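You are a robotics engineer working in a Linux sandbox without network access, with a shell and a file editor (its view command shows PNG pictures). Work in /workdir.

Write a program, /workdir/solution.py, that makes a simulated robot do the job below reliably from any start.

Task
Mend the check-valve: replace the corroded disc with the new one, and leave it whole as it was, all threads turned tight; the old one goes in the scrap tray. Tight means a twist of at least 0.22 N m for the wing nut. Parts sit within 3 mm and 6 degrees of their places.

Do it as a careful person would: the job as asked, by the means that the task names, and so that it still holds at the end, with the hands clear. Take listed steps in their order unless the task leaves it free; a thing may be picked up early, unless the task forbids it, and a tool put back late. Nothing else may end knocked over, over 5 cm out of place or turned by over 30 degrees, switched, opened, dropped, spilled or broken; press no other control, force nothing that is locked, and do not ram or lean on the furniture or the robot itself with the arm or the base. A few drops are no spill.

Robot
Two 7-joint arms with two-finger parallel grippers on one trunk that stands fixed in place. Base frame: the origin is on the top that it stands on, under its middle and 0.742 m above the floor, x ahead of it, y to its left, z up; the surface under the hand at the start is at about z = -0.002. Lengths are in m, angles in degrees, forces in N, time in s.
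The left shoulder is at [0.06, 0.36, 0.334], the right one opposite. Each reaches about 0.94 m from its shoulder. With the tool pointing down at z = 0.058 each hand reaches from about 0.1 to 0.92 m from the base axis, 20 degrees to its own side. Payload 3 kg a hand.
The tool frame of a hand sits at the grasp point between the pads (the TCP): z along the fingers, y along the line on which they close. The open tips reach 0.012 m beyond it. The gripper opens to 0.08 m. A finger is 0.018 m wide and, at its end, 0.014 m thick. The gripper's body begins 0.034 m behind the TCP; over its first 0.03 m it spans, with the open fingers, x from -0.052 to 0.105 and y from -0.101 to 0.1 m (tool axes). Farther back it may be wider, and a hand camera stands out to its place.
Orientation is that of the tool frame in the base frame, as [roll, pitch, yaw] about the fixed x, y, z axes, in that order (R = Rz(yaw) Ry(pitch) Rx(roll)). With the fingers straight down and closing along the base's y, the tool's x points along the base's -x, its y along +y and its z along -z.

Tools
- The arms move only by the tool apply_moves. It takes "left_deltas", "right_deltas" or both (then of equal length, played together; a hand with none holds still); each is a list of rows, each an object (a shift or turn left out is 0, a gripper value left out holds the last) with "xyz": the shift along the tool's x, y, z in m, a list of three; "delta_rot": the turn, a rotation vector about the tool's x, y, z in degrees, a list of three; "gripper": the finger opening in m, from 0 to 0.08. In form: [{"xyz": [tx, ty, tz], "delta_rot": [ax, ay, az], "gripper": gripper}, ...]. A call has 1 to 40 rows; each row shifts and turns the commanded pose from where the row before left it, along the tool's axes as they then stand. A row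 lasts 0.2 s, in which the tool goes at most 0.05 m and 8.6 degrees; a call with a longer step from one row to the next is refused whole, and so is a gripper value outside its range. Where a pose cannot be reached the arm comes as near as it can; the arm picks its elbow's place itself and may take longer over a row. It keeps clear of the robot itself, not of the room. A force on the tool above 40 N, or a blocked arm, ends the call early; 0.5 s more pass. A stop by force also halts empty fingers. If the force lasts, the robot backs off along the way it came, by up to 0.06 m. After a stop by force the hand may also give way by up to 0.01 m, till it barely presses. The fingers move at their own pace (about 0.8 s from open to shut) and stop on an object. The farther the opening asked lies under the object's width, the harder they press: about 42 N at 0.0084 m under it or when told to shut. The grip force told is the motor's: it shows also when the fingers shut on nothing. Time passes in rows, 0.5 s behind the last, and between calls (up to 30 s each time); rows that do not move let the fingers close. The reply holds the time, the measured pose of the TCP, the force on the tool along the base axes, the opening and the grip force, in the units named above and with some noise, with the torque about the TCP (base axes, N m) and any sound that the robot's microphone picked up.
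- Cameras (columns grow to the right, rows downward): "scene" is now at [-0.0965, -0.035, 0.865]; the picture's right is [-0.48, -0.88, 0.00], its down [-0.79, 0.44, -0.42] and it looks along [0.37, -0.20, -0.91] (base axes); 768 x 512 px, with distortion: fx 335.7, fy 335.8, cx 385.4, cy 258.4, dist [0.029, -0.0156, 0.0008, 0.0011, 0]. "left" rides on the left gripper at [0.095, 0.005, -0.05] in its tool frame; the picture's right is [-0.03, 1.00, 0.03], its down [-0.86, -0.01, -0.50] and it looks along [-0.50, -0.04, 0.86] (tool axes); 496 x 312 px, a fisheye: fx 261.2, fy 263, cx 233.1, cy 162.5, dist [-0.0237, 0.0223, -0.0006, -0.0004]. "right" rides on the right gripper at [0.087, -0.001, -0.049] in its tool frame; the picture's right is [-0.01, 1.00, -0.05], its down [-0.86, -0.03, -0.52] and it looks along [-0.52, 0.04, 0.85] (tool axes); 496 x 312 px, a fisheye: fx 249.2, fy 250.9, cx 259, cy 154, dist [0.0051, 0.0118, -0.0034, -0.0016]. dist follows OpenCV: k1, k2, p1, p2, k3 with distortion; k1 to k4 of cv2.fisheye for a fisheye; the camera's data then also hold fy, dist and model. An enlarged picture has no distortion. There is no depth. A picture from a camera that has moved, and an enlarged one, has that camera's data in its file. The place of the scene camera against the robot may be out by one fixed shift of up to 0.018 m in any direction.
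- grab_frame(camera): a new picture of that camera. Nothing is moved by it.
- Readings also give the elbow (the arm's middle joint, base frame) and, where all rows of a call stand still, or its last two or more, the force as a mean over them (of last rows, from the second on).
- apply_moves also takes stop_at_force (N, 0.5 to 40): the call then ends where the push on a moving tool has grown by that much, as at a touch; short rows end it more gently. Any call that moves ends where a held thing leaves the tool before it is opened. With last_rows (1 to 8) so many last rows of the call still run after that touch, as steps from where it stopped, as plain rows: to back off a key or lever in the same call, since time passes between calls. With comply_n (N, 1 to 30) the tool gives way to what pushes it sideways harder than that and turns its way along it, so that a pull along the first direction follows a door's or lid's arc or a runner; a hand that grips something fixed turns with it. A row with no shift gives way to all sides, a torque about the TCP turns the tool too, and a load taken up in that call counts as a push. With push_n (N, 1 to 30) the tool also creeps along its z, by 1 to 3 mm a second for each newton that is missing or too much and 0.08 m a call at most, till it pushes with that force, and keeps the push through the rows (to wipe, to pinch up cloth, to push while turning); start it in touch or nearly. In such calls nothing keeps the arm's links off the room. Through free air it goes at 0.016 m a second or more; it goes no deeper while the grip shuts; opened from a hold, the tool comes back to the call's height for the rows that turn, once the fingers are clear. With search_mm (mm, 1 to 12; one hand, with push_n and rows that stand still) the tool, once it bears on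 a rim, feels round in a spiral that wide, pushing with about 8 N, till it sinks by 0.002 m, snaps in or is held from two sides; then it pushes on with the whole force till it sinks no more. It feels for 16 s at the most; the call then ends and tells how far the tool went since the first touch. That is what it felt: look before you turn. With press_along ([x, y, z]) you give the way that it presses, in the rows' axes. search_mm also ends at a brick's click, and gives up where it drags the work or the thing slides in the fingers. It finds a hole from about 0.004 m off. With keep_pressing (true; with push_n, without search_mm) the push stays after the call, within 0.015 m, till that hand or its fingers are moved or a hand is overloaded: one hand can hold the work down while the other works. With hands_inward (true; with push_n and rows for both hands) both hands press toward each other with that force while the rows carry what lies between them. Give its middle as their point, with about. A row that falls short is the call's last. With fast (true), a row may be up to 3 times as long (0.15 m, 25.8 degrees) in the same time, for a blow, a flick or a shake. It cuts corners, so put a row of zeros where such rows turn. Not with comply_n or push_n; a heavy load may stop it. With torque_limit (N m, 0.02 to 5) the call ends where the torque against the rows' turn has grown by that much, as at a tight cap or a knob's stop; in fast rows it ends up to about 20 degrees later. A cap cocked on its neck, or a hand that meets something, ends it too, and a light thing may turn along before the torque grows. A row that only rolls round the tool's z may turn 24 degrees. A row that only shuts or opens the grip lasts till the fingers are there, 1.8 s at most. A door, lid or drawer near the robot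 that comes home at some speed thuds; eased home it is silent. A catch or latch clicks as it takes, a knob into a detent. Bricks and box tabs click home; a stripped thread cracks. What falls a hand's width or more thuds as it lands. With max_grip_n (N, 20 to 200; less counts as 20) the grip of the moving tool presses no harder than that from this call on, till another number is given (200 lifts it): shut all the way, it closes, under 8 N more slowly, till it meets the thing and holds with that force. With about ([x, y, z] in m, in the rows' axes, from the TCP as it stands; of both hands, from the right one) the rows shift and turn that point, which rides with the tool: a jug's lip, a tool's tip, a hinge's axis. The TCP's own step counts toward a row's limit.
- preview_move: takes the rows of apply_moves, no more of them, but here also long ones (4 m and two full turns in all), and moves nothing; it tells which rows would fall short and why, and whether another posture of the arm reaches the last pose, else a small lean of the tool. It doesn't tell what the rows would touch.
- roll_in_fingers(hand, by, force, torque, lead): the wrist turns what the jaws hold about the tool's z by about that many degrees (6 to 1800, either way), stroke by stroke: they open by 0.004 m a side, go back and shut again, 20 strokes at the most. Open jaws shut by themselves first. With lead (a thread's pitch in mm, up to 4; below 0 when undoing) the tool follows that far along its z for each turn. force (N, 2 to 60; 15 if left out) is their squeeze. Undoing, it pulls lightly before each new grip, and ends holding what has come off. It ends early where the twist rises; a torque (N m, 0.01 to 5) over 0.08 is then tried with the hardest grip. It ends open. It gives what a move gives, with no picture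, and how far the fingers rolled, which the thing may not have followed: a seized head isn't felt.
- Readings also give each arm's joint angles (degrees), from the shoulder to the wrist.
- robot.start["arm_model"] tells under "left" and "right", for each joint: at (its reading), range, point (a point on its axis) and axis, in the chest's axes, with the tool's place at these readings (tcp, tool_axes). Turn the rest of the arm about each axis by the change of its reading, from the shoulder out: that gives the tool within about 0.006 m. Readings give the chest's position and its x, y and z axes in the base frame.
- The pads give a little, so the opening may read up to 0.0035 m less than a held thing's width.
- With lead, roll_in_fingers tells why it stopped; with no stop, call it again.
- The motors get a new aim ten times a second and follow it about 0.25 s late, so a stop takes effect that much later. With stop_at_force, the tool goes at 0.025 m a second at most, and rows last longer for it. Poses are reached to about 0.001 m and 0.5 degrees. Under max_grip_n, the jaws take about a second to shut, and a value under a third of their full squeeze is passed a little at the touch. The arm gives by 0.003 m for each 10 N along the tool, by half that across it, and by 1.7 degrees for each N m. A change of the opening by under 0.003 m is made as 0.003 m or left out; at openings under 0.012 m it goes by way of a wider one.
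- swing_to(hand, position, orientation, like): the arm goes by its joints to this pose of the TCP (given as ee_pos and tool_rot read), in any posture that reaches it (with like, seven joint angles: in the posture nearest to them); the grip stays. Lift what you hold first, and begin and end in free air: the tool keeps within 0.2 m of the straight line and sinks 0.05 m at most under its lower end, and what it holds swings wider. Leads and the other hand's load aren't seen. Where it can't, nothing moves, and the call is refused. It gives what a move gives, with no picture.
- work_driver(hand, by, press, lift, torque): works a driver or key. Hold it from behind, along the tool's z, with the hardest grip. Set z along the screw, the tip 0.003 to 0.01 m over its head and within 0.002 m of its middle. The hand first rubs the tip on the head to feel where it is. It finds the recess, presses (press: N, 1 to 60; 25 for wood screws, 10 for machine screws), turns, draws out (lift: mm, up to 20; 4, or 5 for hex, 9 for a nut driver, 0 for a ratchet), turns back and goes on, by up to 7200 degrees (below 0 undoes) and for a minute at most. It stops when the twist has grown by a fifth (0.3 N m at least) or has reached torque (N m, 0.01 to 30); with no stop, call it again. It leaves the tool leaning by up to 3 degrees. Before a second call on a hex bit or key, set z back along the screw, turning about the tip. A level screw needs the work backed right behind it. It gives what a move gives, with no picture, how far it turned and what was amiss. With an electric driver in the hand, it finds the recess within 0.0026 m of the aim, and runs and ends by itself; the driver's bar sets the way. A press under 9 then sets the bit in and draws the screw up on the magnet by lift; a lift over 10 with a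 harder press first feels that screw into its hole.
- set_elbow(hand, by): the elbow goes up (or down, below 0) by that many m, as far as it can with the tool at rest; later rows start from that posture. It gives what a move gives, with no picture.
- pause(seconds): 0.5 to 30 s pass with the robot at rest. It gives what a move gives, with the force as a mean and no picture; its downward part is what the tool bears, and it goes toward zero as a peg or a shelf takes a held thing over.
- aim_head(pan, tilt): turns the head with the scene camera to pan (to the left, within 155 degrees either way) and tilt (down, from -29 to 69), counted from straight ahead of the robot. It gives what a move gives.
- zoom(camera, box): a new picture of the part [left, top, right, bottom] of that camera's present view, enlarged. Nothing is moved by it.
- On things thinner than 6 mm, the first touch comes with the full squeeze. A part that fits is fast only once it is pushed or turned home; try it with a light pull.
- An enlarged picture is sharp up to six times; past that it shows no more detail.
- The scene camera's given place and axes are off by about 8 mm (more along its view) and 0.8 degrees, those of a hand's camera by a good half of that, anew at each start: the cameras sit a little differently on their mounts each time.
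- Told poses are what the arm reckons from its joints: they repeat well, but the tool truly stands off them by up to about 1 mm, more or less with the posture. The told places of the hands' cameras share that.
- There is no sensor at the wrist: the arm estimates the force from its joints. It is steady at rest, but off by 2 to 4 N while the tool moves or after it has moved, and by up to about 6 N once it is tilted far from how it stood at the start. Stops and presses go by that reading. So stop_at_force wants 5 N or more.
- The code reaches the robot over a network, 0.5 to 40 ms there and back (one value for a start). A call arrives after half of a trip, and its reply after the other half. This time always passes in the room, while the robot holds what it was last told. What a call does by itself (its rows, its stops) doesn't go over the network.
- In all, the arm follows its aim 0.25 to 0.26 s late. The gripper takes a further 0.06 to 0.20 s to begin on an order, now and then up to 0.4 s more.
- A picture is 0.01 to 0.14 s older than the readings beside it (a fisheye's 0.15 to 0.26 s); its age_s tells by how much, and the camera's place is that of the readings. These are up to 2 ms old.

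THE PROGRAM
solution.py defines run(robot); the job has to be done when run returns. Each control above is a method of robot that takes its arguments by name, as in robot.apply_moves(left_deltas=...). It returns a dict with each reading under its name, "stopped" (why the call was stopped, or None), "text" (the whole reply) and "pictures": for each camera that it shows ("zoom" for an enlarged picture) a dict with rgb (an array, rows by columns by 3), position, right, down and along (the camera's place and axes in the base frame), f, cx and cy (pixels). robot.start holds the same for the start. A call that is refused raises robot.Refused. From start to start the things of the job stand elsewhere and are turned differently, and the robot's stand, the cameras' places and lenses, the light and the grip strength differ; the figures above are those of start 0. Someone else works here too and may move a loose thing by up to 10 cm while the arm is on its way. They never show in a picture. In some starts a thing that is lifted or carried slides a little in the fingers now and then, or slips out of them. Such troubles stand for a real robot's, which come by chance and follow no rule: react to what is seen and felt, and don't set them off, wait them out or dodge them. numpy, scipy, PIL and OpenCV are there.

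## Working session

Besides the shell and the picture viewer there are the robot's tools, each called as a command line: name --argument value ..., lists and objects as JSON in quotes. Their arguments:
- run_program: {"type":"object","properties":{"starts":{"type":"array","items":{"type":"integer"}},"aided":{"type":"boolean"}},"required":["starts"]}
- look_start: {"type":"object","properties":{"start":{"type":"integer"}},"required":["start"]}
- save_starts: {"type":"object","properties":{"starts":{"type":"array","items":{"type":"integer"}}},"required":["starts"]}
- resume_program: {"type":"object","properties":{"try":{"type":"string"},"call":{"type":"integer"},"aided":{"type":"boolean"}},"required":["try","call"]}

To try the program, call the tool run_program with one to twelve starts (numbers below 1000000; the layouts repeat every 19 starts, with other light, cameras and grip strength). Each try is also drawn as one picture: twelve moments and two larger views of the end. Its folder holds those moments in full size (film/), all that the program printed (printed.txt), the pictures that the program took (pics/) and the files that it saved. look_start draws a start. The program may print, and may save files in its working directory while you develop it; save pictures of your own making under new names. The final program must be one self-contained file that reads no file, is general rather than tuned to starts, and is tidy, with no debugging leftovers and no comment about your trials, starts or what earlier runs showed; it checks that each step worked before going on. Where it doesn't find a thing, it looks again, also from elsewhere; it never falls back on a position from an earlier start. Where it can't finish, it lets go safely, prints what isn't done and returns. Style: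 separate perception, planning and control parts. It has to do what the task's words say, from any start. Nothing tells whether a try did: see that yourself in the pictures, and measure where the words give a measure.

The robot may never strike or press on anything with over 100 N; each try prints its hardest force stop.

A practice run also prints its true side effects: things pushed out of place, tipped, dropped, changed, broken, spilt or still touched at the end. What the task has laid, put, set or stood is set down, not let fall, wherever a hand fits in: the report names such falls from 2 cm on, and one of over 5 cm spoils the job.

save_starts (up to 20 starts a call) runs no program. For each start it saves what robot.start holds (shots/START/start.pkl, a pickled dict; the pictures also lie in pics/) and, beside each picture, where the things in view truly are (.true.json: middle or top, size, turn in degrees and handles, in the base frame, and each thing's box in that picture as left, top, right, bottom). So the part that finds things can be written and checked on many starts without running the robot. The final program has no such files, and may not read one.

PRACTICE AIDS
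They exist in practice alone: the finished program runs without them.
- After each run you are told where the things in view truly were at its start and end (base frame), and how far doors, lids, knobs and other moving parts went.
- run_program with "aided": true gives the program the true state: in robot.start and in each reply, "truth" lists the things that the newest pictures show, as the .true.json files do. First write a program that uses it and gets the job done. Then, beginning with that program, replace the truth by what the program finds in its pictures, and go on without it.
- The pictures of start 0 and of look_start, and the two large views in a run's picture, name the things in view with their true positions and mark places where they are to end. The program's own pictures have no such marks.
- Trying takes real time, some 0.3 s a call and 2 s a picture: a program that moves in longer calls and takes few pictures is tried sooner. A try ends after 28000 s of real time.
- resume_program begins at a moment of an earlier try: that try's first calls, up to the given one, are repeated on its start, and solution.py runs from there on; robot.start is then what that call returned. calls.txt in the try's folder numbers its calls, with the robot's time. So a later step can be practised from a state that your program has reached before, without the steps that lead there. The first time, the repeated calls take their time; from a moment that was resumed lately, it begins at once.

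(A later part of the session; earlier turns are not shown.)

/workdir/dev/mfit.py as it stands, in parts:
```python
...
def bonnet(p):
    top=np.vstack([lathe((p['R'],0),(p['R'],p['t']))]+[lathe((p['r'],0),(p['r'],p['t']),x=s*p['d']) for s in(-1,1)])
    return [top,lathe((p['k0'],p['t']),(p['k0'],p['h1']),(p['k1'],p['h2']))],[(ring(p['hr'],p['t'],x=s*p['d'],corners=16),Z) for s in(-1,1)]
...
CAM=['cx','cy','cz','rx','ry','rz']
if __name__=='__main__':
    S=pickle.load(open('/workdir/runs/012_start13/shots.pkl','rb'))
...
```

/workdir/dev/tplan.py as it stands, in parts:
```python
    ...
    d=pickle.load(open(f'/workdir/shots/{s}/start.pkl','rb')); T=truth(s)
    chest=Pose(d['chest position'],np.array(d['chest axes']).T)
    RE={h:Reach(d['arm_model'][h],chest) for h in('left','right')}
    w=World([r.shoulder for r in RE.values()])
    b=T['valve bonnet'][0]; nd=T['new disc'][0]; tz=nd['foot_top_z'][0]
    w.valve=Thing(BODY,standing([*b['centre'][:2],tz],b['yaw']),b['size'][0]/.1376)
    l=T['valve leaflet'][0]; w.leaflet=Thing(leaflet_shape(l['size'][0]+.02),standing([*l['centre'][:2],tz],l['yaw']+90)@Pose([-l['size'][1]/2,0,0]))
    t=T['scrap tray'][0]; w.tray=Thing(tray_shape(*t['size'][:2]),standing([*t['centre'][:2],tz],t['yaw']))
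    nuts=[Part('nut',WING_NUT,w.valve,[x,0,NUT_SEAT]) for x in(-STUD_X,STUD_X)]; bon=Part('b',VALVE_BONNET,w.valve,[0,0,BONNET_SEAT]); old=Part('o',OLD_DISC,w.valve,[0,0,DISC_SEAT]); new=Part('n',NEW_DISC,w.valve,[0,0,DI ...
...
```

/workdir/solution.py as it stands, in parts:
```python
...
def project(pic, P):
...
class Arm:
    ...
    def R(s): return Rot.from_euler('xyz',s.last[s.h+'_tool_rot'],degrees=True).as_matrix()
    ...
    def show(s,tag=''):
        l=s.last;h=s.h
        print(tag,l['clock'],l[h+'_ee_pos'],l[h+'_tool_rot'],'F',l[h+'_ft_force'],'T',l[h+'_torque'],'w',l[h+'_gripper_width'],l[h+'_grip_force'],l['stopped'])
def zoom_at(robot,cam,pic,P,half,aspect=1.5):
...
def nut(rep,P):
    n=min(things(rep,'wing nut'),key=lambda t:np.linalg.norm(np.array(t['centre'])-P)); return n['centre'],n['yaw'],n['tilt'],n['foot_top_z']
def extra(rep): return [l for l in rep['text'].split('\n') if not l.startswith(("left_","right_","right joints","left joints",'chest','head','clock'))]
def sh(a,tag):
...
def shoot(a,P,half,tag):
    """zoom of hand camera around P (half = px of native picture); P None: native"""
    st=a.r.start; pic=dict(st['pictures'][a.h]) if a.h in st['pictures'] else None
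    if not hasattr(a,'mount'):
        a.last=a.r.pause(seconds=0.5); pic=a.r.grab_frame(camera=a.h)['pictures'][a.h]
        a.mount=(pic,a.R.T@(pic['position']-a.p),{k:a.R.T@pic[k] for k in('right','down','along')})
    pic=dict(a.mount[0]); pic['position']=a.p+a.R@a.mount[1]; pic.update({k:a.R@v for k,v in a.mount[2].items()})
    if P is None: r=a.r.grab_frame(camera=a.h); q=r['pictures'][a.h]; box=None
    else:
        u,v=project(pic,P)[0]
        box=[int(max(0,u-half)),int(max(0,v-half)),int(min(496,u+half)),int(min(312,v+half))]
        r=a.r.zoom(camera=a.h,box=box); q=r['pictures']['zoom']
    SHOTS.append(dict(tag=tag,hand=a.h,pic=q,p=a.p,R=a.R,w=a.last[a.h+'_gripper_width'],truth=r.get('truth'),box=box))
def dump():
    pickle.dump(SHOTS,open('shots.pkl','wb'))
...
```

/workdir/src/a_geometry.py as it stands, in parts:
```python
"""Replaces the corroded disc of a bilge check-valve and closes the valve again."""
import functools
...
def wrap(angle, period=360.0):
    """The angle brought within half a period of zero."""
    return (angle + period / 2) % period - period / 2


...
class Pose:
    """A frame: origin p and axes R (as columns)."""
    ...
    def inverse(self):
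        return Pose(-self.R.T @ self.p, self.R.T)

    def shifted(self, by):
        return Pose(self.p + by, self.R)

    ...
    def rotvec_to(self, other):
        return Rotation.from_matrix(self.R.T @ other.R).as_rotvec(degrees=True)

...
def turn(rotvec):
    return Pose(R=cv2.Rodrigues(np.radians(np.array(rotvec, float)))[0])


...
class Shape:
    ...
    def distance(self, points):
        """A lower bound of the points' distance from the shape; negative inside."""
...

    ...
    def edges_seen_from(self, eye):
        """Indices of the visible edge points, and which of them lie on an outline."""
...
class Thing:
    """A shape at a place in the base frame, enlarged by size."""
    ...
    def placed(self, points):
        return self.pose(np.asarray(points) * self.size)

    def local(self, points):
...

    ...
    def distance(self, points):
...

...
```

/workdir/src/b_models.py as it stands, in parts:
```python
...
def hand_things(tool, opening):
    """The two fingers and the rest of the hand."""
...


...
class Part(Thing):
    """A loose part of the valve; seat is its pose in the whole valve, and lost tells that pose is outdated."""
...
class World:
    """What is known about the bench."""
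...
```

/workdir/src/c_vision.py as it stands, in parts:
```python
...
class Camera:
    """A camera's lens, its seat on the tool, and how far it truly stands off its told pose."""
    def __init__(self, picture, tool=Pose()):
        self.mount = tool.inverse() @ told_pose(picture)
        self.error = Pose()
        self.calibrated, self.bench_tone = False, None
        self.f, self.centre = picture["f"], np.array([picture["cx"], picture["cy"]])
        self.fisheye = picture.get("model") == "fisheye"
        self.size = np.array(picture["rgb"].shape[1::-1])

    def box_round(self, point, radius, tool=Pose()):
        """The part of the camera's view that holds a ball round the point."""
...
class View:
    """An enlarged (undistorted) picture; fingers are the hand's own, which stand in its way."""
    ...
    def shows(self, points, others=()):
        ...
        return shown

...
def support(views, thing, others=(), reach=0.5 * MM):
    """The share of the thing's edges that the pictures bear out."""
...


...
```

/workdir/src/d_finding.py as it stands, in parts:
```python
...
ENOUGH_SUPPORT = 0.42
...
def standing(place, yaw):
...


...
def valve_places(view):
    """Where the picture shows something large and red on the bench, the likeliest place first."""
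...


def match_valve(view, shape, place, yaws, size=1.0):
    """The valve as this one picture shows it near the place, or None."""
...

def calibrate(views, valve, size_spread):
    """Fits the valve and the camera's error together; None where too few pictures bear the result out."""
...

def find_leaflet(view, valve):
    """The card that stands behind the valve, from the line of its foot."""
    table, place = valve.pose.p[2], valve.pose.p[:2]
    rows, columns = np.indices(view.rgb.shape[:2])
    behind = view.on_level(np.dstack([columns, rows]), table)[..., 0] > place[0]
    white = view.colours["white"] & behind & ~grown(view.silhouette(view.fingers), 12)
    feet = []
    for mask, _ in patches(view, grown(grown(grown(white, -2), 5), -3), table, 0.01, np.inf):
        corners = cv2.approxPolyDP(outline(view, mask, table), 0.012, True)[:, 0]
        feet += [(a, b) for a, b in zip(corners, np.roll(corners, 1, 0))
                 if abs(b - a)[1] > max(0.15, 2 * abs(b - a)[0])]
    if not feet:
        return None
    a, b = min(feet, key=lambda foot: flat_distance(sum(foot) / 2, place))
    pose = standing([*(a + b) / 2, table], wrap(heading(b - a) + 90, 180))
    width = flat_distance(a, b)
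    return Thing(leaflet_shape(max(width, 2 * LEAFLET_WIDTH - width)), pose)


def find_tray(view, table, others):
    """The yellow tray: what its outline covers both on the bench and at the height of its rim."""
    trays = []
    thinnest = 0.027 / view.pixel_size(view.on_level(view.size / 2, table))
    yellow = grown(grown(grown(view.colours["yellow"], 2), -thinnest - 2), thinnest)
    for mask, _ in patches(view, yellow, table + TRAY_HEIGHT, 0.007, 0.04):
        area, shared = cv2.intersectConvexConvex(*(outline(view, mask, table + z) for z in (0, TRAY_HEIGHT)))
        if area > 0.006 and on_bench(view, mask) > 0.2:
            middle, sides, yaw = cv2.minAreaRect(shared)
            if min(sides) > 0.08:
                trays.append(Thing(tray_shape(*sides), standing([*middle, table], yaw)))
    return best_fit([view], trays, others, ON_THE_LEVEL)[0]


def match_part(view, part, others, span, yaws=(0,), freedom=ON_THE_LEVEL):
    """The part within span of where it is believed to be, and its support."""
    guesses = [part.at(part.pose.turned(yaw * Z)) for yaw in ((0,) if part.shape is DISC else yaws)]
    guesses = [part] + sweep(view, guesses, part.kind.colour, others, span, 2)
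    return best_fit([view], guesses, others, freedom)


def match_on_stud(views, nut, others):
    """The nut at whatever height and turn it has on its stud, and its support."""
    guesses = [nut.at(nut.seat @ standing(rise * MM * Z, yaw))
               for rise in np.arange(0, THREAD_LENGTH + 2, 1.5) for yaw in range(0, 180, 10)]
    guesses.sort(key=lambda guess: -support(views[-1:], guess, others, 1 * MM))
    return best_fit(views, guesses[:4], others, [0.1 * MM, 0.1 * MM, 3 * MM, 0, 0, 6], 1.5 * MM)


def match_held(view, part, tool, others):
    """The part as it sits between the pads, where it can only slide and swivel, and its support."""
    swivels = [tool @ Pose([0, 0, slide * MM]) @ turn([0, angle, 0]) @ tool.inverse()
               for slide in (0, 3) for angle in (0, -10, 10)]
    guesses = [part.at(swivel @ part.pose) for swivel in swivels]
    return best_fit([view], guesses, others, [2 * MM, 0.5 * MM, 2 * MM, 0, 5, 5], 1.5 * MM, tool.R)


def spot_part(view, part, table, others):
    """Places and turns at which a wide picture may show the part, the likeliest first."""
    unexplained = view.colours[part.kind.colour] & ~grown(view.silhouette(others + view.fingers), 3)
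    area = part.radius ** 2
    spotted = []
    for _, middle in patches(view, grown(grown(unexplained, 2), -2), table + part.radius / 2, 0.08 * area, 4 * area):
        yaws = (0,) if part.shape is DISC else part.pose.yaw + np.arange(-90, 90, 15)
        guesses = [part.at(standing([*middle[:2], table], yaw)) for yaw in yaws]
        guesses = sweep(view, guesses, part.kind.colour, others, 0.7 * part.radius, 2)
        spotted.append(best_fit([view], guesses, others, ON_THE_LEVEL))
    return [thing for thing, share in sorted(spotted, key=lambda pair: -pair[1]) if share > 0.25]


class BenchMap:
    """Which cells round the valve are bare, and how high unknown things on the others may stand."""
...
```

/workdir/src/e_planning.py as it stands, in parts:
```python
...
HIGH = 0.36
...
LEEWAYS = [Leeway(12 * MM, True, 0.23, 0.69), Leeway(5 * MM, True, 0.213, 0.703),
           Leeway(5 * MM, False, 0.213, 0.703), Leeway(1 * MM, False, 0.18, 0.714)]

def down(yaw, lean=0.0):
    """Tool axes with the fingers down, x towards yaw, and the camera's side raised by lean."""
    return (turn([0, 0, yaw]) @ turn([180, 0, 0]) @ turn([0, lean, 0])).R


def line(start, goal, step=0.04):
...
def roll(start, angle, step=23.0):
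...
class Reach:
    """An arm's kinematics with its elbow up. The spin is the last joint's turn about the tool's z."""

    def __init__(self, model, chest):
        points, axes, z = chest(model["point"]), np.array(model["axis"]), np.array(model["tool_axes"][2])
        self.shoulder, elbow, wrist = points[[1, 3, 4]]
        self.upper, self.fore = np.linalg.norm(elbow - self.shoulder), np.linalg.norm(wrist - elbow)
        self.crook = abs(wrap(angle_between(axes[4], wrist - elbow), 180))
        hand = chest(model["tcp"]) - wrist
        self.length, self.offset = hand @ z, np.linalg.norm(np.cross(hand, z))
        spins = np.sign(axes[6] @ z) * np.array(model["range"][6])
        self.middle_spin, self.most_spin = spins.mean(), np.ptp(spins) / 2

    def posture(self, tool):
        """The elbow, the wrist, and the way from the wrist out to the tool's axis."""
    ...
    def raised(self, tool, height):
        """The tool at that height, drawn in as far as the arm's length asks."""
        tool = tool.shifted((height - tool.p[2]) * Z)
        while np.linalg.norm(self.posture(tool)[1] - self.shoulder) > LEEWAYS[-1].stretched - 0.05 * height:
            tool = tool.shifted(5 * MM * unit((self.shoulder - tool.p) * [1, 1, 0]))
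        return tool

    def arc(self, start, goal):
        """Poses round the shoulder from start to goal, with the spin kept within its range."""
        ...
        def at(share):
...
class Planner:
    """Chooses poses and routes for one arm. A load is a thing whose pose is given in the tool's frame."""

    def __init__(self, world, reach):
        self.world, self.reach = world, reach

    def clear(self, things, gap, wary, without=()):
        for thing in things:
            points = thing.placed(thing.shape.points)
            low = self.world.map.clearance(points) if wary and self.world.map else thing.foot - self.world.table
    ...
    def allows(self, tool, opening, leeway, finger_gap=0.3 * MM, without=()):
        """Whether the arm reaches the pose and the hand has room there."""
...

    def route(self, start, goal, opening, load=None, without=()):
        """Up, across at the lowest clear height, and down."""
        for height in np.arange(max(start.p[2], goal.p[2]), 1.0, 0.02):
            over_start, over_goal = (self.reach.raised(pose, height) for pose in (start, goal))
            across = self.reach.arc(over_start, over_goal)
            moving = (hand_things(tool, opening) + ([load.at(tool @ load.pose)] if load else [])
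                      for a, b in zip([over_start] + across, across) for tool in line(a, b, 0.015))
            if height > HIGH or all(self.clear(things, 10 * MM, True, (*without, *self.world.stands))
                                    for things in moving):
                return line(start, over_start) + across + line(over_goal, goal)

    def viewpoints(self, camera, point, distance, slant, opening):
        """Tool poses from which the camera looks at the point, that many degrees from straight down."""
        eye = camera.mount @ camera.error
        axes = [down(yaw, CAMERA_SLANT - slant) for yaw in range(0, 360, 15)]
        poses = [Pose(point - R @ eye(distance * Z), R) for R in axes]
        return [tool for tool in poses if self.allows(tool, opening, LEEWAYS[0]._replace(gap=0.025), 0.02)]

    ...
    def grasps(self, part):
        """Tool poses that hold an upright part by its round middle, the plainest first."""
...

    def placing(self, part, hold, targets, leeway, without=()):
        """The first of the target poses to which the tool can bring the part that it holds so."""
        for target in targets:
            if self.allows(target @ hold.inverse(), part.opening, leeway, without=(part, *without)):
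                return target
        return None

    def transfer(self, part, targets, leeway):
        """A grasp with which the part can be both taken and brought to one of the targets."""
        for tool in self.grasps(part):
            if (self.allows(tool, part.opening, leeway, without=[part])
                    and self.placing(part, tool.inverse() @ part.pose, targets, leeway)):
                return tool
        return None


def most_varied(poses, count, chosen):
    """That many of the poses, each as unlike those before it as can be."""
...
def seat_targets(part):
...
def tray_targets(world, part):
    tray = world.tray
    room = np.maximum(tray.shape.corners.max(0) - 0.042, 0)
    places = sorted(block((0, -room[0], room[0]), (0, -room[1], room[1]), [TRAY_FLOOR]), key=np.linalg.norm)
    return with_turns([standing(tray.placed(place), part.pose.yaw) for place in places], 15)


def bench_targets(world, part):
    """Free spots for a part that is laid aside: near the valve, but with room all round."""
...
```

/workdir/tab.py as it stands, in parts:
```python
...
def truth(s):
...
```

```bash
cd /workdir && python3 - <<'EOF'
p='/workdir/src/e_planning.py'; s=open(p).read()
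i=s.index('    def route('); j=s.index('    def viewpoints(')
s=s[:i]+'''    def passes(self, tool, opening, load, gap, wary):
        things = hand_things(tool, opening) + ([load.part.at(tool @ load.hold)] if load else [])
        return self.clear(things, gap, wary, self.world.stands + ([load.part] if load else []))

    def above(self, tool, opening, load=None):
        """The lowest pose straight above the given one that is in free air."""
        for rise in np.arange(0.025, 0.15, 0.005):
            if self.passes(tool.shifted(rise * Z), opening, load, 12 * MM, False):
                break
        return tool.shifted(rise * Z)

    def route(self, start, goal, opening, load=None):
        """Up, across at the lowest clear height, and down."""
        for height in np.arange(max(start.p[2], goal.p[2]), 1.0, 0.02):
            over_start, over_goal = (self.reach.raised(pose, height) for pose in (start, goal))
            across = [over_start] + self.reach.arc(over_start, over_goal)
            if height > HIGH or all(self.passes(tool, opening, load, 10 * MM, True)
                                    for a, b in zip(across, across[1:]) for tool in line(a, b, 0.015)):
                return line(start, over_start) + across + [over_goal] + line(over_goal, goal)

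'''+s[j:]
s=s.replace('''    def placing(self''','''    def stroke(self, nut, way):
        """The grasp and the angle of a stroke that ends a quarter turn past the middle spin; way 1 tightens."""
        grasp = min(self.grasps(nut), key=lambda tool: abs(way * self.reach.spin(tool) + 60))
        return grasp, way * 90 - self.reach.spin(grasp)

    def can_turn(self, nut, leeway):
        grasp, angle = self.stroke(nut, 1)
        return all(self.allows(tool, nut.opening, leeway, without=[nut])
                   for tool in roll(grasp @ turn(angle * Z), -180))

    def placing(self''')
s=s.replace("Chooses poses and routes for one arm. A load is a thing whose pose is given in the tool's frame.","Chooses poses and routes for one arm.")
s=s.replace('''

def down(yaw''','''# hold: the part's pose in the tool's frame
Load = namedtuple("Load", "part hold")


def down(yaw''',1)
s=s.replace("max(0) - 0.042","max(0) - 0.046")
s=s.replace('''        tool = tool.shifted((height - tool.p[2]) * Z)
        while np.linalg.norm(self.posture(tool)[1] - self.shoulder) > LEEWAYS[-1].stretched - 0.05 * height:
''','''        longest = max(np.linalg.norm(self.posture(tool)[1] - self.shoulder) + 3 * MM, LEEWAYS[0].stretched)
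        tool = tool.shifted((height - tool.p[2]) * Z)
        while np.linalg.norm(self.posture(tool)[1] - self.shoulder) > longest:
''')
s=s.replace("def placing(self, part, hold, targets, leeway, without=()):","def placing(self, part, hold, targets, leeway):").replace("without=(part, *without)","without=[part]")
open(p,'w').write(s)
EOF
cat > src/f_control.py <<'EOF'
from e_planning import *
# ---------------------------------------------------------------------------
# Control: one arm with its hand and camera
# ---------------------------------------------------------------------------

MOST_ROWS = 40
SHUT, WIDE_OPEN = 0.0, 0.08
PARK_BEARING = {"left": 0, "right": -100}


class Mishap(Exception):
    """A step went wrong; another try may mend it."""


class Arm:
    def __init__(self, robot, side, planner):
        self.robot, self.side, self.planner, self.reply = robot, side, planner, robot.start
        self.bias = np.zeros(3)
        self.aim = self.pose
        self.camera = Camera(robot.start["pictures"][side], self.pose)
        self.load = None

    def reading(self, name):
        return np.array(self.reply[f"{self.side}_{name}"])

    @property
    def pose(self):
        axes = Rotation.from_euler("xyz", self.reading("tool_rot"), degrees=True).as_matrix()
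        return Pose(self.reading("ee_pos") + self.bias, axes)

    @property
    def width(self):
        return float(self.reading("gripper_width"))

    def play(self, steps, opening=None, **options):
        """Runs steps, each a tool pose or a finger opening, one to a row. Gives why it was stopped, or None."""
        rows = []
        for step in steps:
            if isinstance(step, Pose):
                rows.append({"xyz": self.aim.inverse()(step.p).round(6).tolist(),
                             "delta_rot": self.aim.rotvec_to(step).round(4).tolist()})
                self.aim = step
            else:
                rows.append({"gripper": float(step)})
        if opening is not None:
            rows[0]["gripper"] = float(opening)
        for first in range(0, len(rows), MOST_ROWS):
            self.reply = self.robot.apply_moves(**{f"{self.side}_deltas": rows[first:first + MOST_ROWS]}, **options)
            if self.reply["stopped"]:
                self.aim = self.pose
                break
        self.track_load()
        return self.reply["stopped"]

    def track_load(self):
        if self.load:
            part = self.load.part
            part.pose = self.pose @ self.load.hold
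            if self.width < 3 * MM:
                part.lost, self.load = True, None
                raise Mishap(f"the {part.name} left the fingers")

    def move(self, steps, opening=None, **options):
        """Like play, for steps that nothing should stop."""
        stopped = self.play(steps, opening, **options)
        if stopped:
            raise Mishap(f"the {self.side} arm was stopped: {stopped}")

    def travel(self, goal, opening=None):
        """Goes through free air to the goal and comes to rest there."""
        self.aim = self.pose
        route = self.planner.route(self.aim, goal, max(self.width, opening or 0), self.load)
        self.move(route + [goal] * 2, opening, **({}))
        self.raise_elbow()
        if np.linalg.norm(self.pose.p - goal.p) > 6 * MM or np.linalg.norm(self.pose.rotvec_to(goal)) > 3:
            raise Mishap(f"the {self.side} arm fell short of its goal")

    def slide(self, goal, step=10 * MM, **options):
        """Goes straight to a goal nearby."""
        self.aim = self.pose
        self.move(line(self.aim, goal, step) + [goal] * 2, **options)

    def raise_elbow(self):
        sag = self.planner.reach.posture(self.pose)[0][2] - self.reading("elbow")[2]
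        if sag > 0.03:
            self.reply = self.robot.set_elbow(hand=self.side, by=float(sag))

    def lower(self, goal, slack):
        """Goes down until something is touched, at most slack below the goal. Gives the height left over it."""
        self.aim = self.pose
        near, lowest = goal.shifted(3 * MM * Z), goal.shifted(-slack * Z)
        steps = [goal.shifted((self.aim.p[2] - goal.p[2]) * Z)]
        steps += line(steps[0], near, 3 * MM) + line(near, lowest, 1 * MM)
        while self.play(steps, stop_at_force=6) and self.pose.p[2] > near.p[2]:
            if self.pose.p[2] > steps[0].p[2] - 1 * MM:
                break
            steps = line(self.aim, lowest, 1 * MM)
        return self.pose.p[2] - goal.p[2]

    def rise(self):
        """Goes straight up into free air."""
        self.slide(self.planner.above(self.pose, self.width, self.load))

    def release(self, opening):
        self.load = None
        self.move([opening, self.aim])

    def park(self):
        reach = self.planner.reach
        bearing = PARK_BEARING[self.side]
        self.travel(Pose(standing([*reach.shoulder[:2], HIGH + 0.04], bearing)(0.42 * X), down(bearing + 180)))

    def look(self, point, radius):
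        """An enlarged picture of a ball round the point."""
        box = self.camera.box_round(point, radius, self.pose)
        picture = self.robot.zoom(camera=self.side, box=box)["pictures"]["zoom"]
        view = View(picture, self.camera, hand_things(self.pose, self.width)[:2])
        view.told = view.told.shifted(self.bias)
        return view
EOF
cat > src/g_job.py <<'EOF'
from f_control import *
# ---------------------------------------------------------------------------
# The job
# ---------------------------------------------------------------------------

TRIES = 5
MOST_STROKES = 18
TIGHT = 0.6
EVERYTHING = 1.0


class Job:
    def __init__(self, robot):
        self.robot = robot
        chest = Pose(robot.start["chest position"], np.transpose(robot.start["chest axes"]))
        reaches = {side: Reach(robot.start["arm_model"][side], chest) for side in ("left", "right")}
        self.world = World([reach.shoulder for reach in reaches.values()])
        self.arm, self.idle = (Arm(robot, side, Planner(self.world, reach)) for side, reach in reaches.items())
        self.nuts, self.bonnet, self.old, self.new = [], None, None, None

    # Looking

    def view_from(self, point, distance, slant):
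        arm = self.arm
        poses = arm.planner.viewpoints(arm.camera, point, distance, slant, WIDE_OPEN)
        if not poses:
            raise Mishap("no place to look from")
        return poses

    def find_valve(self):
        scene = self.robot.start["pictures"]["scene"]
        places = valve_places(View(scene, Camera(scene))) + [np.array([0.35, y, 0]) for y in (-0.25, 0, 0.25)]
        for place in places:
            self.arm.travel(min(self.view_from(place, 0.45, 20), key=lambda tool: tool.R[0, 0]))
            view = self.arm.look(place, EVERYTHING)
            for seen in valve_places(view):
                valve = match_valve(self.arm.look(seen, 0.18), CLOSED_VALVE, seen, range(-180, 0, 6))
                if valve:
                    return valve.at(standing(valve.pose.p, valve.pose.yaw)), view
        raise Mishap("the valve is not to be seen")

    def look_round_valve(self, count):
        """Close pictures of the valve from many sides, and wide ones from the farther places."""
        arm, middle = self.arm, self.world.valve.middle
        poses = [pose for distance, slant in ((0.19, 30), (0.2, 0), (0.22, 45), (0.33, 0), (0.33, 30))
                 for pose in arm.planner.viewpoints(arm.camera, middle, distance, slant, WIDE_OPEN)]
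        close, wide = [], []
        for pose in sorted(most_varied(poses, count, [arm.pose]), key=arm.planner.reach.spin):
            arm.travel(pose, WIDE_OPEN)
            close.append(arm.look(middle, 0.125))
            if np.linalg.norm(close[-1].pose.p - middle) > 0.3:
                wide.append(arm.look(middle, EVERYTHING))
        return close, wide

    def survey(self):
        world = self.world
        self.idle.park()
        world.valve, first = self.find_valve()
        world.leaflet = find_leaflet(first, world.valve)
        close, wide = self.look_round_valve(6)
        valve = calibrate(close, world.valve, 0.04)
        if not valve:
            raise Mishap("the pictures of the valve do not agree")
        self.arm.camera.calibrated = True
        world.valve = valve = Thing(BODY, valve.pose, valve.size)
        world.leaflet = find_leaflet(first, valve)
        self.nuts = [Part("wing nut", WING_NUT, valve, [x, 0, NUT_SEAT]) for x in (-STUD_X, STUD_X)]
        self.bonnet = Part("bonnet", VALVE_BONNET, valve, [0, 0, BONNET_SEAT])
        self.old = Part("corroded disc", OLD_DISC, valve, [0, 0, DISC_SEAT])
        self.new = Part("new disc", NEW_DISC, valve, [0, 0, DISC_SEAT])
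        self.new.lost = True
        world.parts = self.nuts + [self.bonnet, self.old, self.new]
        for view in [first] + wide:
            world.tray = world.tray or find_tray(view, world.table, world.things())
            for thing in spot_part(view, self.new, world.table, world.things())[:self.new.lost]:
                self.new.pose, self.new.lost = thing.pose, False
        world.map = BenchMap([first] + wide + close, world)

    def use(self, arm):
        """Makes this the arm at work, and fits its camera and its reckoning to the valve the first time."""
        if arm is not self.arm:
            self.arm.park()
            self.arm, self.idle = arm, self.arm
        if not arm.camera.calibrated:
            known = self.world.valve
            shape = CLOSED_VALVE if self.bonnet.over_seat < 3 * MM else BODY
            valve = calibrate(self.look_round_valve(5)[0], Thing(shape, known.pose, known.size), 0)
            if not valve:
                raise Mishap("the pictures of the valve do not agree")
            arm.bias = arm.bias + known.pose.p - valve.pose.p
            arm.camera.calibrated = True

    def measure(self, part):
        """Takes the part's exact pose from a close picture."""
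        view, others = self.arm.look(part.middle, part.radius + 12 * MM), self.world.things(part)
        if part.kind is WING_NUT and part.over_seat < 15 * MM:
            match, share = match_on_stud([view], part, others)
        else:
            match, share = match_part(view, part, others, 10 * MM, range(-20, 21, 10))
        part.lost = share < ENOUGH_SUPPORT
        if part.lost:
            raise Mishap(f"the {part.name} is not where it was")
        part.pose = match.pose

    def measure_hold(self):
        arm, part = self.arm, self.arm.load.part
        view = arm.look(part.middle, part.radius + 8 * MM)
        match, share = match_held(view, part, arm.pose, self.world.things(part))

    # Handling

    def choose(self, plan):
        """Sets to work the arm for which plan(planner, leeway) gives something with the most leeway."""
        for leeway, arm in itertools.product(LEEWAYS, (self.arm, self.idle)):
            result = plan(arm.planner, leeway)
            if result:
                self.use(arm)
                return result
        raise Mishap("neither hand has room or reach for it")

    def approach(self, part, plan):
        """Brings a hand over the part and gives the planned grasp, set right by a look from there."""
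        for _ in range(3):
            grasp = self.choose(plan)
            self.arm.travel(self.arm.planner.above(grasp, part.opening), part.opening)
            before = part.pose
            self.measure(part)
            if np.linalg.norm(part.pose.p - before.p) < 4 * MM and np.linalg.norm(before.rotvec_to(part.pose)) < 8:
                return part.pose @ before.inverse() @ grasp
        raise Mishap(f"the {part.name} does not keep still")

    def pick(self, part, plan):
        grasp = self.approach(part, plan)
        arm = self.arm
        arm.aim = arm.pose
        over = grasp.shifted((arm.aim.p[2] - grasp.p[2]) * Z)
        arm.move(line(arm.aim, over) + line(over, grasp, 5 * MM) + [grasp], stop_at_force=10)
        arm.move([SHUT, grasp])
        if abs(arm.width - part.width) > 4 * MM:
            raise Mishap(f"the fingers missed the {part.name}")
        self.take_up(part)

    def take_up(self, part):
        arm = self.arm
        hold = arm.pose.inverse() @ part.pose
        arm.load = Load(part, hold.shifted(-hold(part.grip) * Y))
        arm.rise()
        self.measure_hold()

    def set_down(self, targets, rise=0.0):
        """Carries the load to the first target that will do and lowers it; rise is where it should touch."""
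        arm, part = self.arm, self.arm.load.part
        plans = (arm.planner.placing(part, arm.load.hold, targets, leeway) for leeway in LEEWAYS)
        target = next(filter(None, plans), None)
        if not target:
            raise Mishap(f"no room to set the {part.name} down")
        arm.travel(arm.planner.above(target @ arm.load.hold.inverse(), arm.width, arm.load))
        self.measure_hold()
        left = arm.lower(target.shifted(rise * Z) @ arm.load.hold.inverse(), 5 * MM)
        if left > 2.5 * MM:
            raise Mishap(f"the {part.name} met something {left / MM:.0f} mm early")
        return target

    def let_go(self, target):
        part = self.arm.load.part
        self.arm.release(part.opening)
        part.pose = target
        self.arm.rise()
        self.measure(part)

    def bring(self, part, targets):
        self.pick(part, lambda planner, leeway: planner.transfer(part, targets, leeway))
        self.let_go(self.set_down(targets))

    def stroke(self, nut, way, step, **options):
        """Takes a new grip on a nut on its stud and turns it; way 1 tightens. Gives why it was stopped, or None."""
        arm = self.arm
        grasp, angle = arm.planner.stroke(nut, way)
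        over = grasp.shifted(25 * MM * Z)
        back = arm.planner.reach.spin(grasp) - arm.planner.reach.spin(arm.aim)
        raised = over @ turn(-back * Z)
        arm.move([nut.opening] + line(arm.aim, raised) + [raised] + roll(raised, back) + [over]
                 + line(over, grasp, 13 * MM) + [grasp, SHUT])
        drawn = grasp.shifted(-way * MM * Z)
        tug = [] if way > 0 else [(grasp @ turn(angle * Z)).shifted(3.5 * MM * Z)]
        stopped = arm.play([drawn] + roll(drawn, angle, step) + tug, **options)
        turned = arm.planner.reach.spin(arm.pose) - arm.planner.reach.spin(grasp)
        height = max(nut.over_seat - turned / 360 * PITCH, 0)
        nut.pose = standing(nut.seat.p + height * Z, nut.pose.yaw - turned)
        return stopped

    def take_off(self, nut):
        def plan(planner, leeway):
            return planner.can_turn(nut, leeway) and planner.stroke(nut, -1)[0]

        for count in range(MOST_STROKES):
            if count < 2:
                self.arm.release(nut.opening)
                self.approach(nut, plan)
            self.stroke(nut, -1, 23 if count else 12)
            if self.arm.pose.p[2] > self.arm.aim.p[2] - 1.2 * MM:
                self.take_up(nut)
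                return self.let_go(self.set_down(bench_targets(self.world, nut)))
        raise Mishap("a wing nut does not come off")

    def put_on(self, nut):
        self.pick(nut, lambda planner, leeway: planner.transfer(nut, seat_targets(nut), leeway))
        arm = self.arm
        spin = arm.planner.reach.spin
        targets = sorted(seat_targets(nut), key=lambda target: spin(target @ arm.load.hold.inverse()))
        self.set_down(targets, THREAD_LENGTH * MM * nut.size)
        pressed = arm.pose.shifted(-1.5 * MM * Z)
        arm.move([pressed] + roll(pressed, 90 - spin(pressed), 12), torque_limit=TIGHT)
        arm.load = None
        nut.pose = standing(nut.seat.p + nut.over_seat * Z, nut.pose.yaw)
        for _ in range(7):
            if self.stroke(nut, 1, 23, torque_limit=TIGHT):
                break
        arm.release(nut.opening)
        arm.rise()
        self.measure(nut)

    def tighten(self, nut):
        self.approach(nut, lambda planner, leeway: planner.can_turn(nut, leeway) and planner.stroke(nut, 1)[0])
        for _ in range(MOST_STROKES):
            if self.stroke(nut, 1, 7, torque_limit=TIGHT):
                self.arm.release(nut.opening)
                self.arm.rise()
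                return self.measure(nut)
        raise Mishap("a wing nut does not get tight")

    def mend(self):
        self.survey()
        for nut in self.nuts:
            self.take_off(nut)
        self.bring(self.bonnet, bench_targets(self.world, self.bonnet))
        self.bring(self.old, tray_targets(self.world, self.old))
        self.bring(self.new, seat_targets(self.new))
        self.bring(self.bonnet, seat_targets(self.bonnet))
        for nut in self.nuts:
            self.put_on(nut)
        for nut in self.nuts[::-1] * 2:
            self.tighten(nut)
        self.arm.park()


def run(robot):
    Job(robot).mend()
EOF
cat > dev/suffix.py <<'EOF'


# ======== DEV ONLY ========
import pickle as _pk, traceback as _tb, time as _time, os as _os
np.set_printoptions(precision=1, suppress=True, linewidth=200)
_real_run = run
_CFG = dict(stop=None, replay=None, upto=0)
#CFG#
class _Stop(BaseException): pass
class _Rec:
    def __init__(s, robot, replay=None, upto=0):
        s._r = robot; s.Refused = robot.Refused; s.log = []; s.old = replay; s.upto = upto
        s.start = replay[0][2] if replay else robot.start
        s.log.append(('start', {}, s.start)); s.truth = {}; s.clock = 0
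    def __getattr__(s, name):
        def call(**k):
            n = len(s.log)
            if s.old and n <= s.upto:
                if n >= len(s.old) or s.old[n][0] != name: raise _Stop(f'replay diverged at {n}: {name} vs {s.old[n][0] if n < len(s.old) else None}')
                r = s.old[n][2]
            else:
                try: r = getattr(s._r, name)(**k)
                except s.Refused as e: r = {'refused': str(e)}
            s.log.append((name, k, r))
            if 'refused' in r: print('   REFUSED', name, r['refused']); raise s.Refused(r['refused'])
            s.clock = r.get('clock', s.clock)
            if r.get('truth'): s.truth = r['truth']
            ex = [l for l in r.get('text', '').split('\n') if not l.startswith(('left_', 'right_', 'chest', 'head', 'clock', 'left joints', 'right joints'))]
            if name != 'zoom' and (r.get('stopped') or any('reach' in l or 'sound' in l or 'hear' in l or 'clear' in l for l in ex)): print(f'   [{n}] {name}', r.get('stopped'), '|', ' '.join(ex)[:260])
            return r
        return call
_R = None; _IMS = []
def _err(name, t):
    T = _R.truth['things'] if isinstance(_R.truth, dict) and _R.truth else _R.truth
    c = [x for x in T if name in x['name'] and 'centre' in x]
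    if not c or t is None: return ''
    x = min(c, key=lambda x: np.linalg.norm(np.array(x['centre']) - t.middle))
    return f"err {(t.middle - x['centre']) * 1e3} yaw {wrap(t.pose.yaw - x['yaw'], 180):.1f} tilt {t.pose.tilt:.1f}/{x['tilt']}"
def _over(v, things, others=(), text=''):
    im = np.ascontiguousarray((255 * (v.rgb[:, :, ::-1] / 255.) ** 0.7).astype(np.uint8))
    for k, t in enumerate(things):
        if t is None: continue
        i, o = t.shape.edges_seen_from(t.local(v.pose.p)); P = t.placed(t.shape.points[i]); sh = v.shows(P, [x for x in others if x is not t])
        for x, y in v.project(P[sh]): cv2.circle(im, (int(round(x)), int(round(y))), 2, [(0, 255, 255), (255, 255, 0), (255, 0, 255), (0, 255, 0)][k % 4], -1)
    text = f'{len(_IMS)} [{len(_R.log) - 1}] {text}'
    cv2.putText(im, text, (3, 20), 0, .7, (0, 0, 0), 4); cv2.putText(im, text, (3, 20), 0, .7, (255, 255, 255), 2)
    _IMS.append(im); return f'#{len(_IMS) - 1}'
def _hook(owner, name, after=None, before=None):
    d = globals() if owner is None else None
    f = d.get(name) if d else getattr(owner, name, None)
    if f is None: return
    def g(*a, **k):
        if before: before(*a, **k)
        r = f(*a, **k)
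        if after: after(r, *a, **k)
        return r
    if d: d[name] = g
    else: setattr(owner, name, g)
def _p(*a): print(f'[{len(_R.log) - 1}] {_R.clock:.0f}s', *a)
def _d(t): return 'None' if t is None else f'{t.pose.p * 1e3} yaw {t.pose.yaw:.1f}'
_hook(None, 'match_part', lambda r, v, part, others, *a, **k: _p('match', part.name, _d(r[0]), f'sup {r[1]:.2f}', _err(part.name, r[0]), _over(v, [r[0]], others, f'{part.name} {r[1]:.2f}')))
_hook(None, 'match_on_stud', lambda r, vs, part, others: _p('stud', f'h {(r[0].pose.p[2] - part.seat.p[2]) * 1e3:.2f} (was {part.over_seat * 1e3:.2f}) yaw {wrap(r[0].pose.yaw - part.seat.yaw, 180):.0f} dyaw {wrap(r[0].pose.yaw - part.pose.yaw, 180):.0f}', f'sup {r[1]:.2f}', _err(part.name, r[0]), _over(vs[-1], [r[0]], others, f'stud {r[1]:.2f}')))
def _held(r, v, part, tool, others, *a):
    if r[0] is None: return _p('held', part.name, 'none', _over(v, [], others, 'held'))
    g = part.grip; _p('held', part.name, 'shift', (r[0].pose(g) - part.pose(g)) @ tool.R * 1e3, 'turn', part.pose.R @ part.pose.rotvec_to(r[0].pose) @ tool.R, f'sup {r[1]:.2f}', _err(part.name, r[0]), '| assumed', _err(part.name, part), _over(v, [r[0]], others, f'held {r[1]:.2f}'))
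_hook(None, 'match_held', _held)
_hook(None, 'calibrate', lambda r, vs, *a: _p('calib', _d(r), r and f'size {r.size:.4f}', 'cam', vs[0].camera.error.p * 1e3, Pose().rotvec_to(vs[0].camera.error), r and [f'{support([v], r):.2f}' + _over(v, [r]) for v in vs]))
_hook(None, 'find_leaflet', lambda r, v, *a: _p('leaflet', _d(r), _over(v, [r])))
_hook(None, 'find_tray', lambda r, v, t, others: _p('tray', _d(r), r and r.shape.corners.max(0) * 2e3, _err('scrap tray', r), _over(v, [r], others)))
_hook(None, 'spot_part', lambda r, v, part, *a: _p('spot', part.name, [_d(t) + ' ' + _err(part.name, t) for t in r], _over(v, r[:4], (), 'spot')))
_hook(Arm, 'lower', lambda r, a, *x, **k: _p(f'lowered, left {r * 1e3:.1f}', 'F', a.reading('ft_force')))
_hook(Job, 'stroke', lambda r, j, nut, way, *a, **k: _p('stroke', way, f'dz {(j.arm.pose.p[2] - j.arm.aim.p[2]) * 1e3:.1f} h {nut.over_seat * 1e3:.1f} w {j.arm.width * 1e3:.1f} F', j.arm.reading('ft_force'), 'T', j.arm.reading('torque')[2], 'elbow', j.arm.reading('elbow')[2], _err('wing nut', nut)))
for _n in ('survey', 'take_off', 'bring', 'put_on', 'tighten', 'search', 'stand_up', 'recover'):
    _hook(Job, _n, before=lambda j, *a, _n=_n, **k: _p('==', _n, getattr(a[0], 'name', '') if a else '', j.arm.side))
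def _mi(self, *a): Exception.__init__(self, *a); _p('MISHAP', *a)
Mishap.__init__ = _mi
def _map(r, m, views, w):
    H = m.heights - m.corner[2]; im = np.zeros(H.shape + (3,), np.uint8); im[H > .01] = 128; im[H > .1] = 255
    for t in w.things(): im.reshape(-1, 3)[t.distance(m.cells + [0, 0, .003]) < .002] = (0, 0, 255)
    _IMS.append(cv2.resize(im[::-1, ::-1], (496, 496), interpolation=cv2.INTER_NEAREST))
_hook(BenchMap, '__init__', _map)
def _stop(*a, **k): raise _Stop('asked')
if _CFG['stop']: _hook(Job, _CFG['stop'], _stop)
#EXTRA#
def run(robot, replay=None, upto=0, out='.'):
    global _R
    if _CFG['replay']: replay = _pk.load(open(_CFG['replay'], 'rb')); upto = _CFG['upto']
    _R = _Rec(robot, replay, upto); t0 = _time.time(); c0 = _time.process_time()
    try: _real_run(_R)
    except _Stop as e: print('stop:', e)
    except Exception: print(_tb.format_exc())
    if out == '.': _pk.dump(_R.log, open('log.pkl', 'wb'))
    for i, im in enumerate(_IMS): cv2.imwrite(f'{out}/ov{i:03d}.jpg', im)
    print(f'calls {len(_R.log)} clock {_R.clock:.0f} real {_time.time() - t0:.0f} cpu {_time.process_time() - c0:.0f}')
EOF
cat > dev/build.py <<'EOF'
"""python3 dev/build.py [final | key=value ...]"""
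import sys,glob
def source():
    parts=[]
    for i,f in enumerate(sorted(glob.glob('/workdir/src/*.py'))):
        s=open(f).read()
        if i: s=s.split('\n',1)[1]
        parts.append(s.strip('\n'))
    return '\n\n\n'.join(parts)+'\n'
def dev(cfg):
    suf=open('/workdir/dev/suffix.py').read().replace('#CFG#',f'_CFG.update({cfg!r})')
    if cfg.get('extra'): suf=suf.replace('#EXTRA#',open(cfg['extra']).read())
    return source()+suf
if __name__=='__main__':
    a=sys.argv[1:]
    if a==['final']: s=source()
    else:
        cfg=dict(x.split('=',1) for x in a)
        if 'upto' in cfg: cfg['upto']=int(cfg['upto'])
        s=dev(cfg)
    compile(s,'solution.py','exec'); open('/workdir/solution.py','w').write(s); print(len(source().split('\n')),'lines')
EOF
cat > dev/replay.py <<'EOF'
"""python3 dev/replay.py RUNDIR : replays the logged replies through the current source; overlays in /workdir/pics/rp"""
import sys,pickle,os,glob; sys.path.insert(0,'/workdir/dev')
from build import dev
class Fake:
    class Refused(Exception): pass
os.makedirs('/workdir/pics/rp',exist_ok=True); [os.remove(f) for f in glob.glob('/workdir/pics/rp/*')]
cfg=dict(x.split('=',1) for x in sys.argv[2:])
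open('/tmp/sol_dev.py','w').write(dev(cfg)); sys.path.insert(0,'/tmp'); import sol_dev
sol_dev.run(Fake,pickle.load(open(glob.glob(f'/workdir/runs/{sys.argv[1]}*')[0]+'/log.pkl','rb')),10**6,'/workdir/pics/rp')
EOF
python3 dev/build.py stop=survey
```

```text
1302 lines
```

run_program --starts '[13,4,0]' --aided true

```text
start 13: the program ran to its end; ended at 32 s after 19 calls; force stops 0; side effects: none; picture: runs/013_start13/film.png
truly, at the start (base frame, m): new disc middle [0.244, -0.171, 0.035], turned -103.0 degrees; valve bonnet middle [0.386, -0.25, 0.09], turned -90.0 degrees; wing nut middle [0.386, -0.194, 0.091], turned -90.0 degrees; wing nut middle [0.386, -0.307, 0.091], turned -90.0 degrees; scrap tray top [0.365, -0.427, 0.003], turned -96.0 degrees; scrap tray middle [0.365, -0.427, 0.014], turned -96.0 degrees; clamping nut middle [0.282, -0.665, 0.007], turned -67.0 degrees; clamping nut middle [0.219, -0.658, 0.007], turned -81.0 degrees; valve leaflet middle [0.633, -0.291, 0.129], turned -91.0 degrees; channel plate middle [0.356, -0.808, 0.015], turned -90.0 degrees; channel plate middle [0.443, -0.807, 0.014], turned -90.0 degrees; cap nut middle [0.402, 0.201, 0.029], turned -84.0 degrees; channel plate middle [0.268, -0.808, 0.015], turned -90.0 degrees
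truly, at the end (base frame, m): new disc middle [0.244, -0.171, 0.035], turned -103.0 degrees; valve bonnet middle [0.386, -0.25, 0.09], turned -90.0 degrees; wing nut middle [0.386, -0.194, 0.091], turned -90.0 degrees; wing nut middle [0.386, -0.307, 0.091], turned -90.0 degrees; scrap tray top [0.365, -0.427, 0.003], turned -96.0 degrees; valve leaflet middle [0.633, -0.291, 0.129], turned -91.0 degrees; scrap tray middle [0.365, -0.427, 0.014], turned -96.0 degrees; channel plate middle [0.174, -0.815, 0.015], turned -83.0 degrees
[0] 0s == survey  left
[4] 9s leaflet [ 542.8 -304.9    7.4] yaw 0.2 #0
[19] 32s calib [ 385.6 -250.3   -0.1] yaw -89.8 size 1.0000 cam [-1.2  1.   8.6] [ 0.2 -0.   0.5] ['0.79#1', '0.60#2', '0.80#3', '0.74#4', '0.65#5', '0.78#6']
[19] 32s leaflet [ 543.4 -302.7   -0.1] yaw -0.8 #7
[19] 32s tray [ 367.4 -430.9   -0.1] yaw 83.9 [109.7 153.   60. ] err [ 2.4 -3.9  0.9] yaw -0.1 tilt 0.0/0 #8
[19] 32s spot new disc ['[ 243.5 -170.6   -0.1] yaw -3.1 err [-0.5  0.4  0.8] yaw -80.1 tilt 0.0/0'] #9
[19] 32s spot new disc ['[ 307.6 -391.6   -0.1] yaw -0.6 err [  63.6 -220.6    0.8] yaw -77.6 tilt 0.0/0'] #10
[19] 32s spot new disc ['[ 216.2 -656.1   -0.1] yaw 1.0 err [ -27.8 -485.1    0.8] yaw -76.0 tilt 0.0/0'] #11
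[19] 32s spot new disc ['[ 283.1 -732.7   -0.1] yaw 0.0 err [  39.1 -561.7    0.8] yaw -77.0 tilt 0.0/0'] #12
stop: asked
calls 20 clock 32 real 32 cpu 4

start 4: the program ran to its end; ended at 8 s after 2 calls; force stops 0; side effects: none; picture: runs/013_start4/film.png
truly, at the start (base frame, m): new disc middle [0.351, -0.175, 0.027], turned 66.0 degrees; valve bonnet middle [0.361, -0.35, 0.081], turned -95.0 degrees; wing nut middle [0.365, -0.295, 0.082], turned 137.0 degrees; wing nut middle [0.356, -0.405, 0.081], turned -95.0 degrees; scrap tray top [0.384, -0.57, -0.004], turned -97.0 degrees; valve leaflet middle [0.613, -0.326, 0.129], turned -95.0 degrees; scrap tray middle [0.384, -0.57, 0.008], turned -97.0 degrees; clamping nut middle [0.274, -0.753, 0.0], turned -122.0 degrees
truly, at the end (base frame, m): new disc middle [0.351, -0.175, 0.027], turned 66.0 degrees; valve bonnet middle [0.361, -0.35, 0.081], turned -95.0 degrees; wing nut middle [0.365, -0.295, 0.082], turned 137.0 degrees; wing nut middle [0.356, -0.405, 0.081], turned -95.0 degrees; scrap tray top [0.384, -0.57, -0.004], turned -97.0 degrees; channel plate middle [0.11, -0.889, 0.007], turned -95.0 degrees; valve leaflet middle [0.613, -0.326, 0.129], turned -95.0 degrees; clamping nut middle [0.183, -0.741, 0.0], turned -81.0 degrees
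[0] 0s == survey  left
   [2] apply_moves None | left hand out of reach, approached as far as the arm can: row 13 (row 13: the arm would meet the other arm; short by 0.016 m and 2.0 degrees)
[2] 8s MISHAP the left arm fell short of its goal
Traceback (most recent call last):
  File "solution.py", line 1390, in run
    try: _real_run(_R)
         ~~~~~~~~~^^^^
  File "solution.py", line 1301, in run
    Job(robot).mend()
    ~~~~~~~~~~~~~~~^^
  File "solution.py", line 1286, in mend
    self.survey()
    ~~~~~~~~~~~^^
  File "solution.py", line 1355, in g
    r = f(*a, **k)
  File "solution.py", line 1355, in g
    r = f(*a, **k)
  File "solution.py", line 1111, in survey
    world.valve, first = self.find_valve()
                         ~~~~~~~~~~~~~~~^^
  File "solution.py", line 1087, in find_valve
    self.arm.travel(min(self.view_from(place, 0.45, 20), key=lambda tool: tool.R[0, 0]))
    ~~~~~~~~~~~~~~~^^^^^^^^^^^^^^^^^^^^^^^^^^^^^^^^^^^^^^^^^^^^^^^^^^^^^^^^^^^^^^^^^^^^^
  File "solution.py", line 1009, in travel
    raise Mishap(f"the {self.side} arm fell short of its goal")
<run_path>.Mishap: the left arm fell short of its goal

calls 3 clock 8 real 5 cpu 0

start 0: the program ran to its end; ended at 27 s after 14 calls; force stops 0; side effects: none; picture: runs/013_start0/film.png
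truly, at the start (base frame, m): new disc middle [0.186, -0.095, 0.034], turned 173.0 degrees; valve bonnet middle [0.259, -0.235, 0.089], turned -91.0 degrees; wing nut middle [0.26, -0.179, 0.09], turned -91.0 degrees; wing nut middle [0.258, -0.292, 0.09], turned -91.0 degrees; scrap tray top [0.23, -0.443, 0.002], turned -66.0 degrees; valve leaflet middle [0.469, -0.331, 0.129], turned -86.0 degrees; scrap tray middle [0.23, -0.443, 0.013], turned -66.0 degrees; channel plate middle [0.353, -0.792, 0.011], turned -96.0 degrees
truly, at the end (base frame, m): new disc middle [0.186, -0.095, 0.034], turned 173.0 degrees; valve bonnet middle [0.259, -0.235, 0.089], turned -91.0 degrees; wing nut middle [0.26, -0.179, 0.09], turned -91.0 degrees; wing nut middle [0.258, -0.292, 0.09], turned -91.0 degrees; scrap tray top [0.23, -0.443, 0.002], turned -66.0 degrees; valve leaflet middle [0.469, -0.331, 0.129], turned -86.0 degrees; scrap tray middle [0.23, -0.443, 0.013], turned -66.0 degrees; channel plate middle [0.046, -0.788, 0.015], turned -91.0 degrees; channel plate middle [0.131, -0.79, 0.015], turned -91.0 degrees; clamping nut middle [0.1, -0.655, 0.006], turned -121.0 degrees; clamping nut middle [0.158, -0.654, 0.006], turned -129.0 degrees; channel plate middle [0.216, -0.791, 0.015], turned -91.0 degrees
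[0] 0s == survey  left
   [2] apply_moves None | left hand out of reach, approached as far as the arm can: row 13 (row 13: the arm would meet the other arm; short by 0.005 m and 0.0 degrees)
[4] 8s leaflet [ 386.5 -342.    -5.5] yaw 3.3 #0
   [14] apply_moves None | left hand out of reach, approached as far as the arm can: row 8 (row 8: the arm would meet the other arm; short by 0.008 m and 8.0 degrees)
[14] 27s MISHAP the left arm fell short of its goal
Traceback (most recent call last):
  File "solution.py", line 1390, in run
    try: _real_run(_R)
         ~~~~~~~~~^^^^
  File "solution.py", line 1301, in run
    Job(robot).mend()
    ~~~~~~~~~~~~~~~^^
  File "solution.py", line 1286, in mend
    self.survey()
    ~~~~~~~~~~~^^
  File "solution.py", line 1355, in g
    r = f(*a, **k)
  File "solution.py", line 1355, in g
    r = f(*a, **k)
  File "solution.py", line 1113, in survey
    close, wide = self.look_round_valve(6)
                  ~~~~~~~~~~~~~~~~~~~~~^^^
  File "solution.py", line 1102, in look_round_valve
    arm.travel(pose, WIDE_OPEN)
    ~~~~~~~~~~^^^^^^^^^^^^^^^^^
  File "solution.py", line 1009, in travel
    raise Mishap(f"the {self.side} arm fell short of its goal")
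<run_path>.Mishap: the left arm fell short of its goal

calls 15 clock 27 real 24 cpu 1
```

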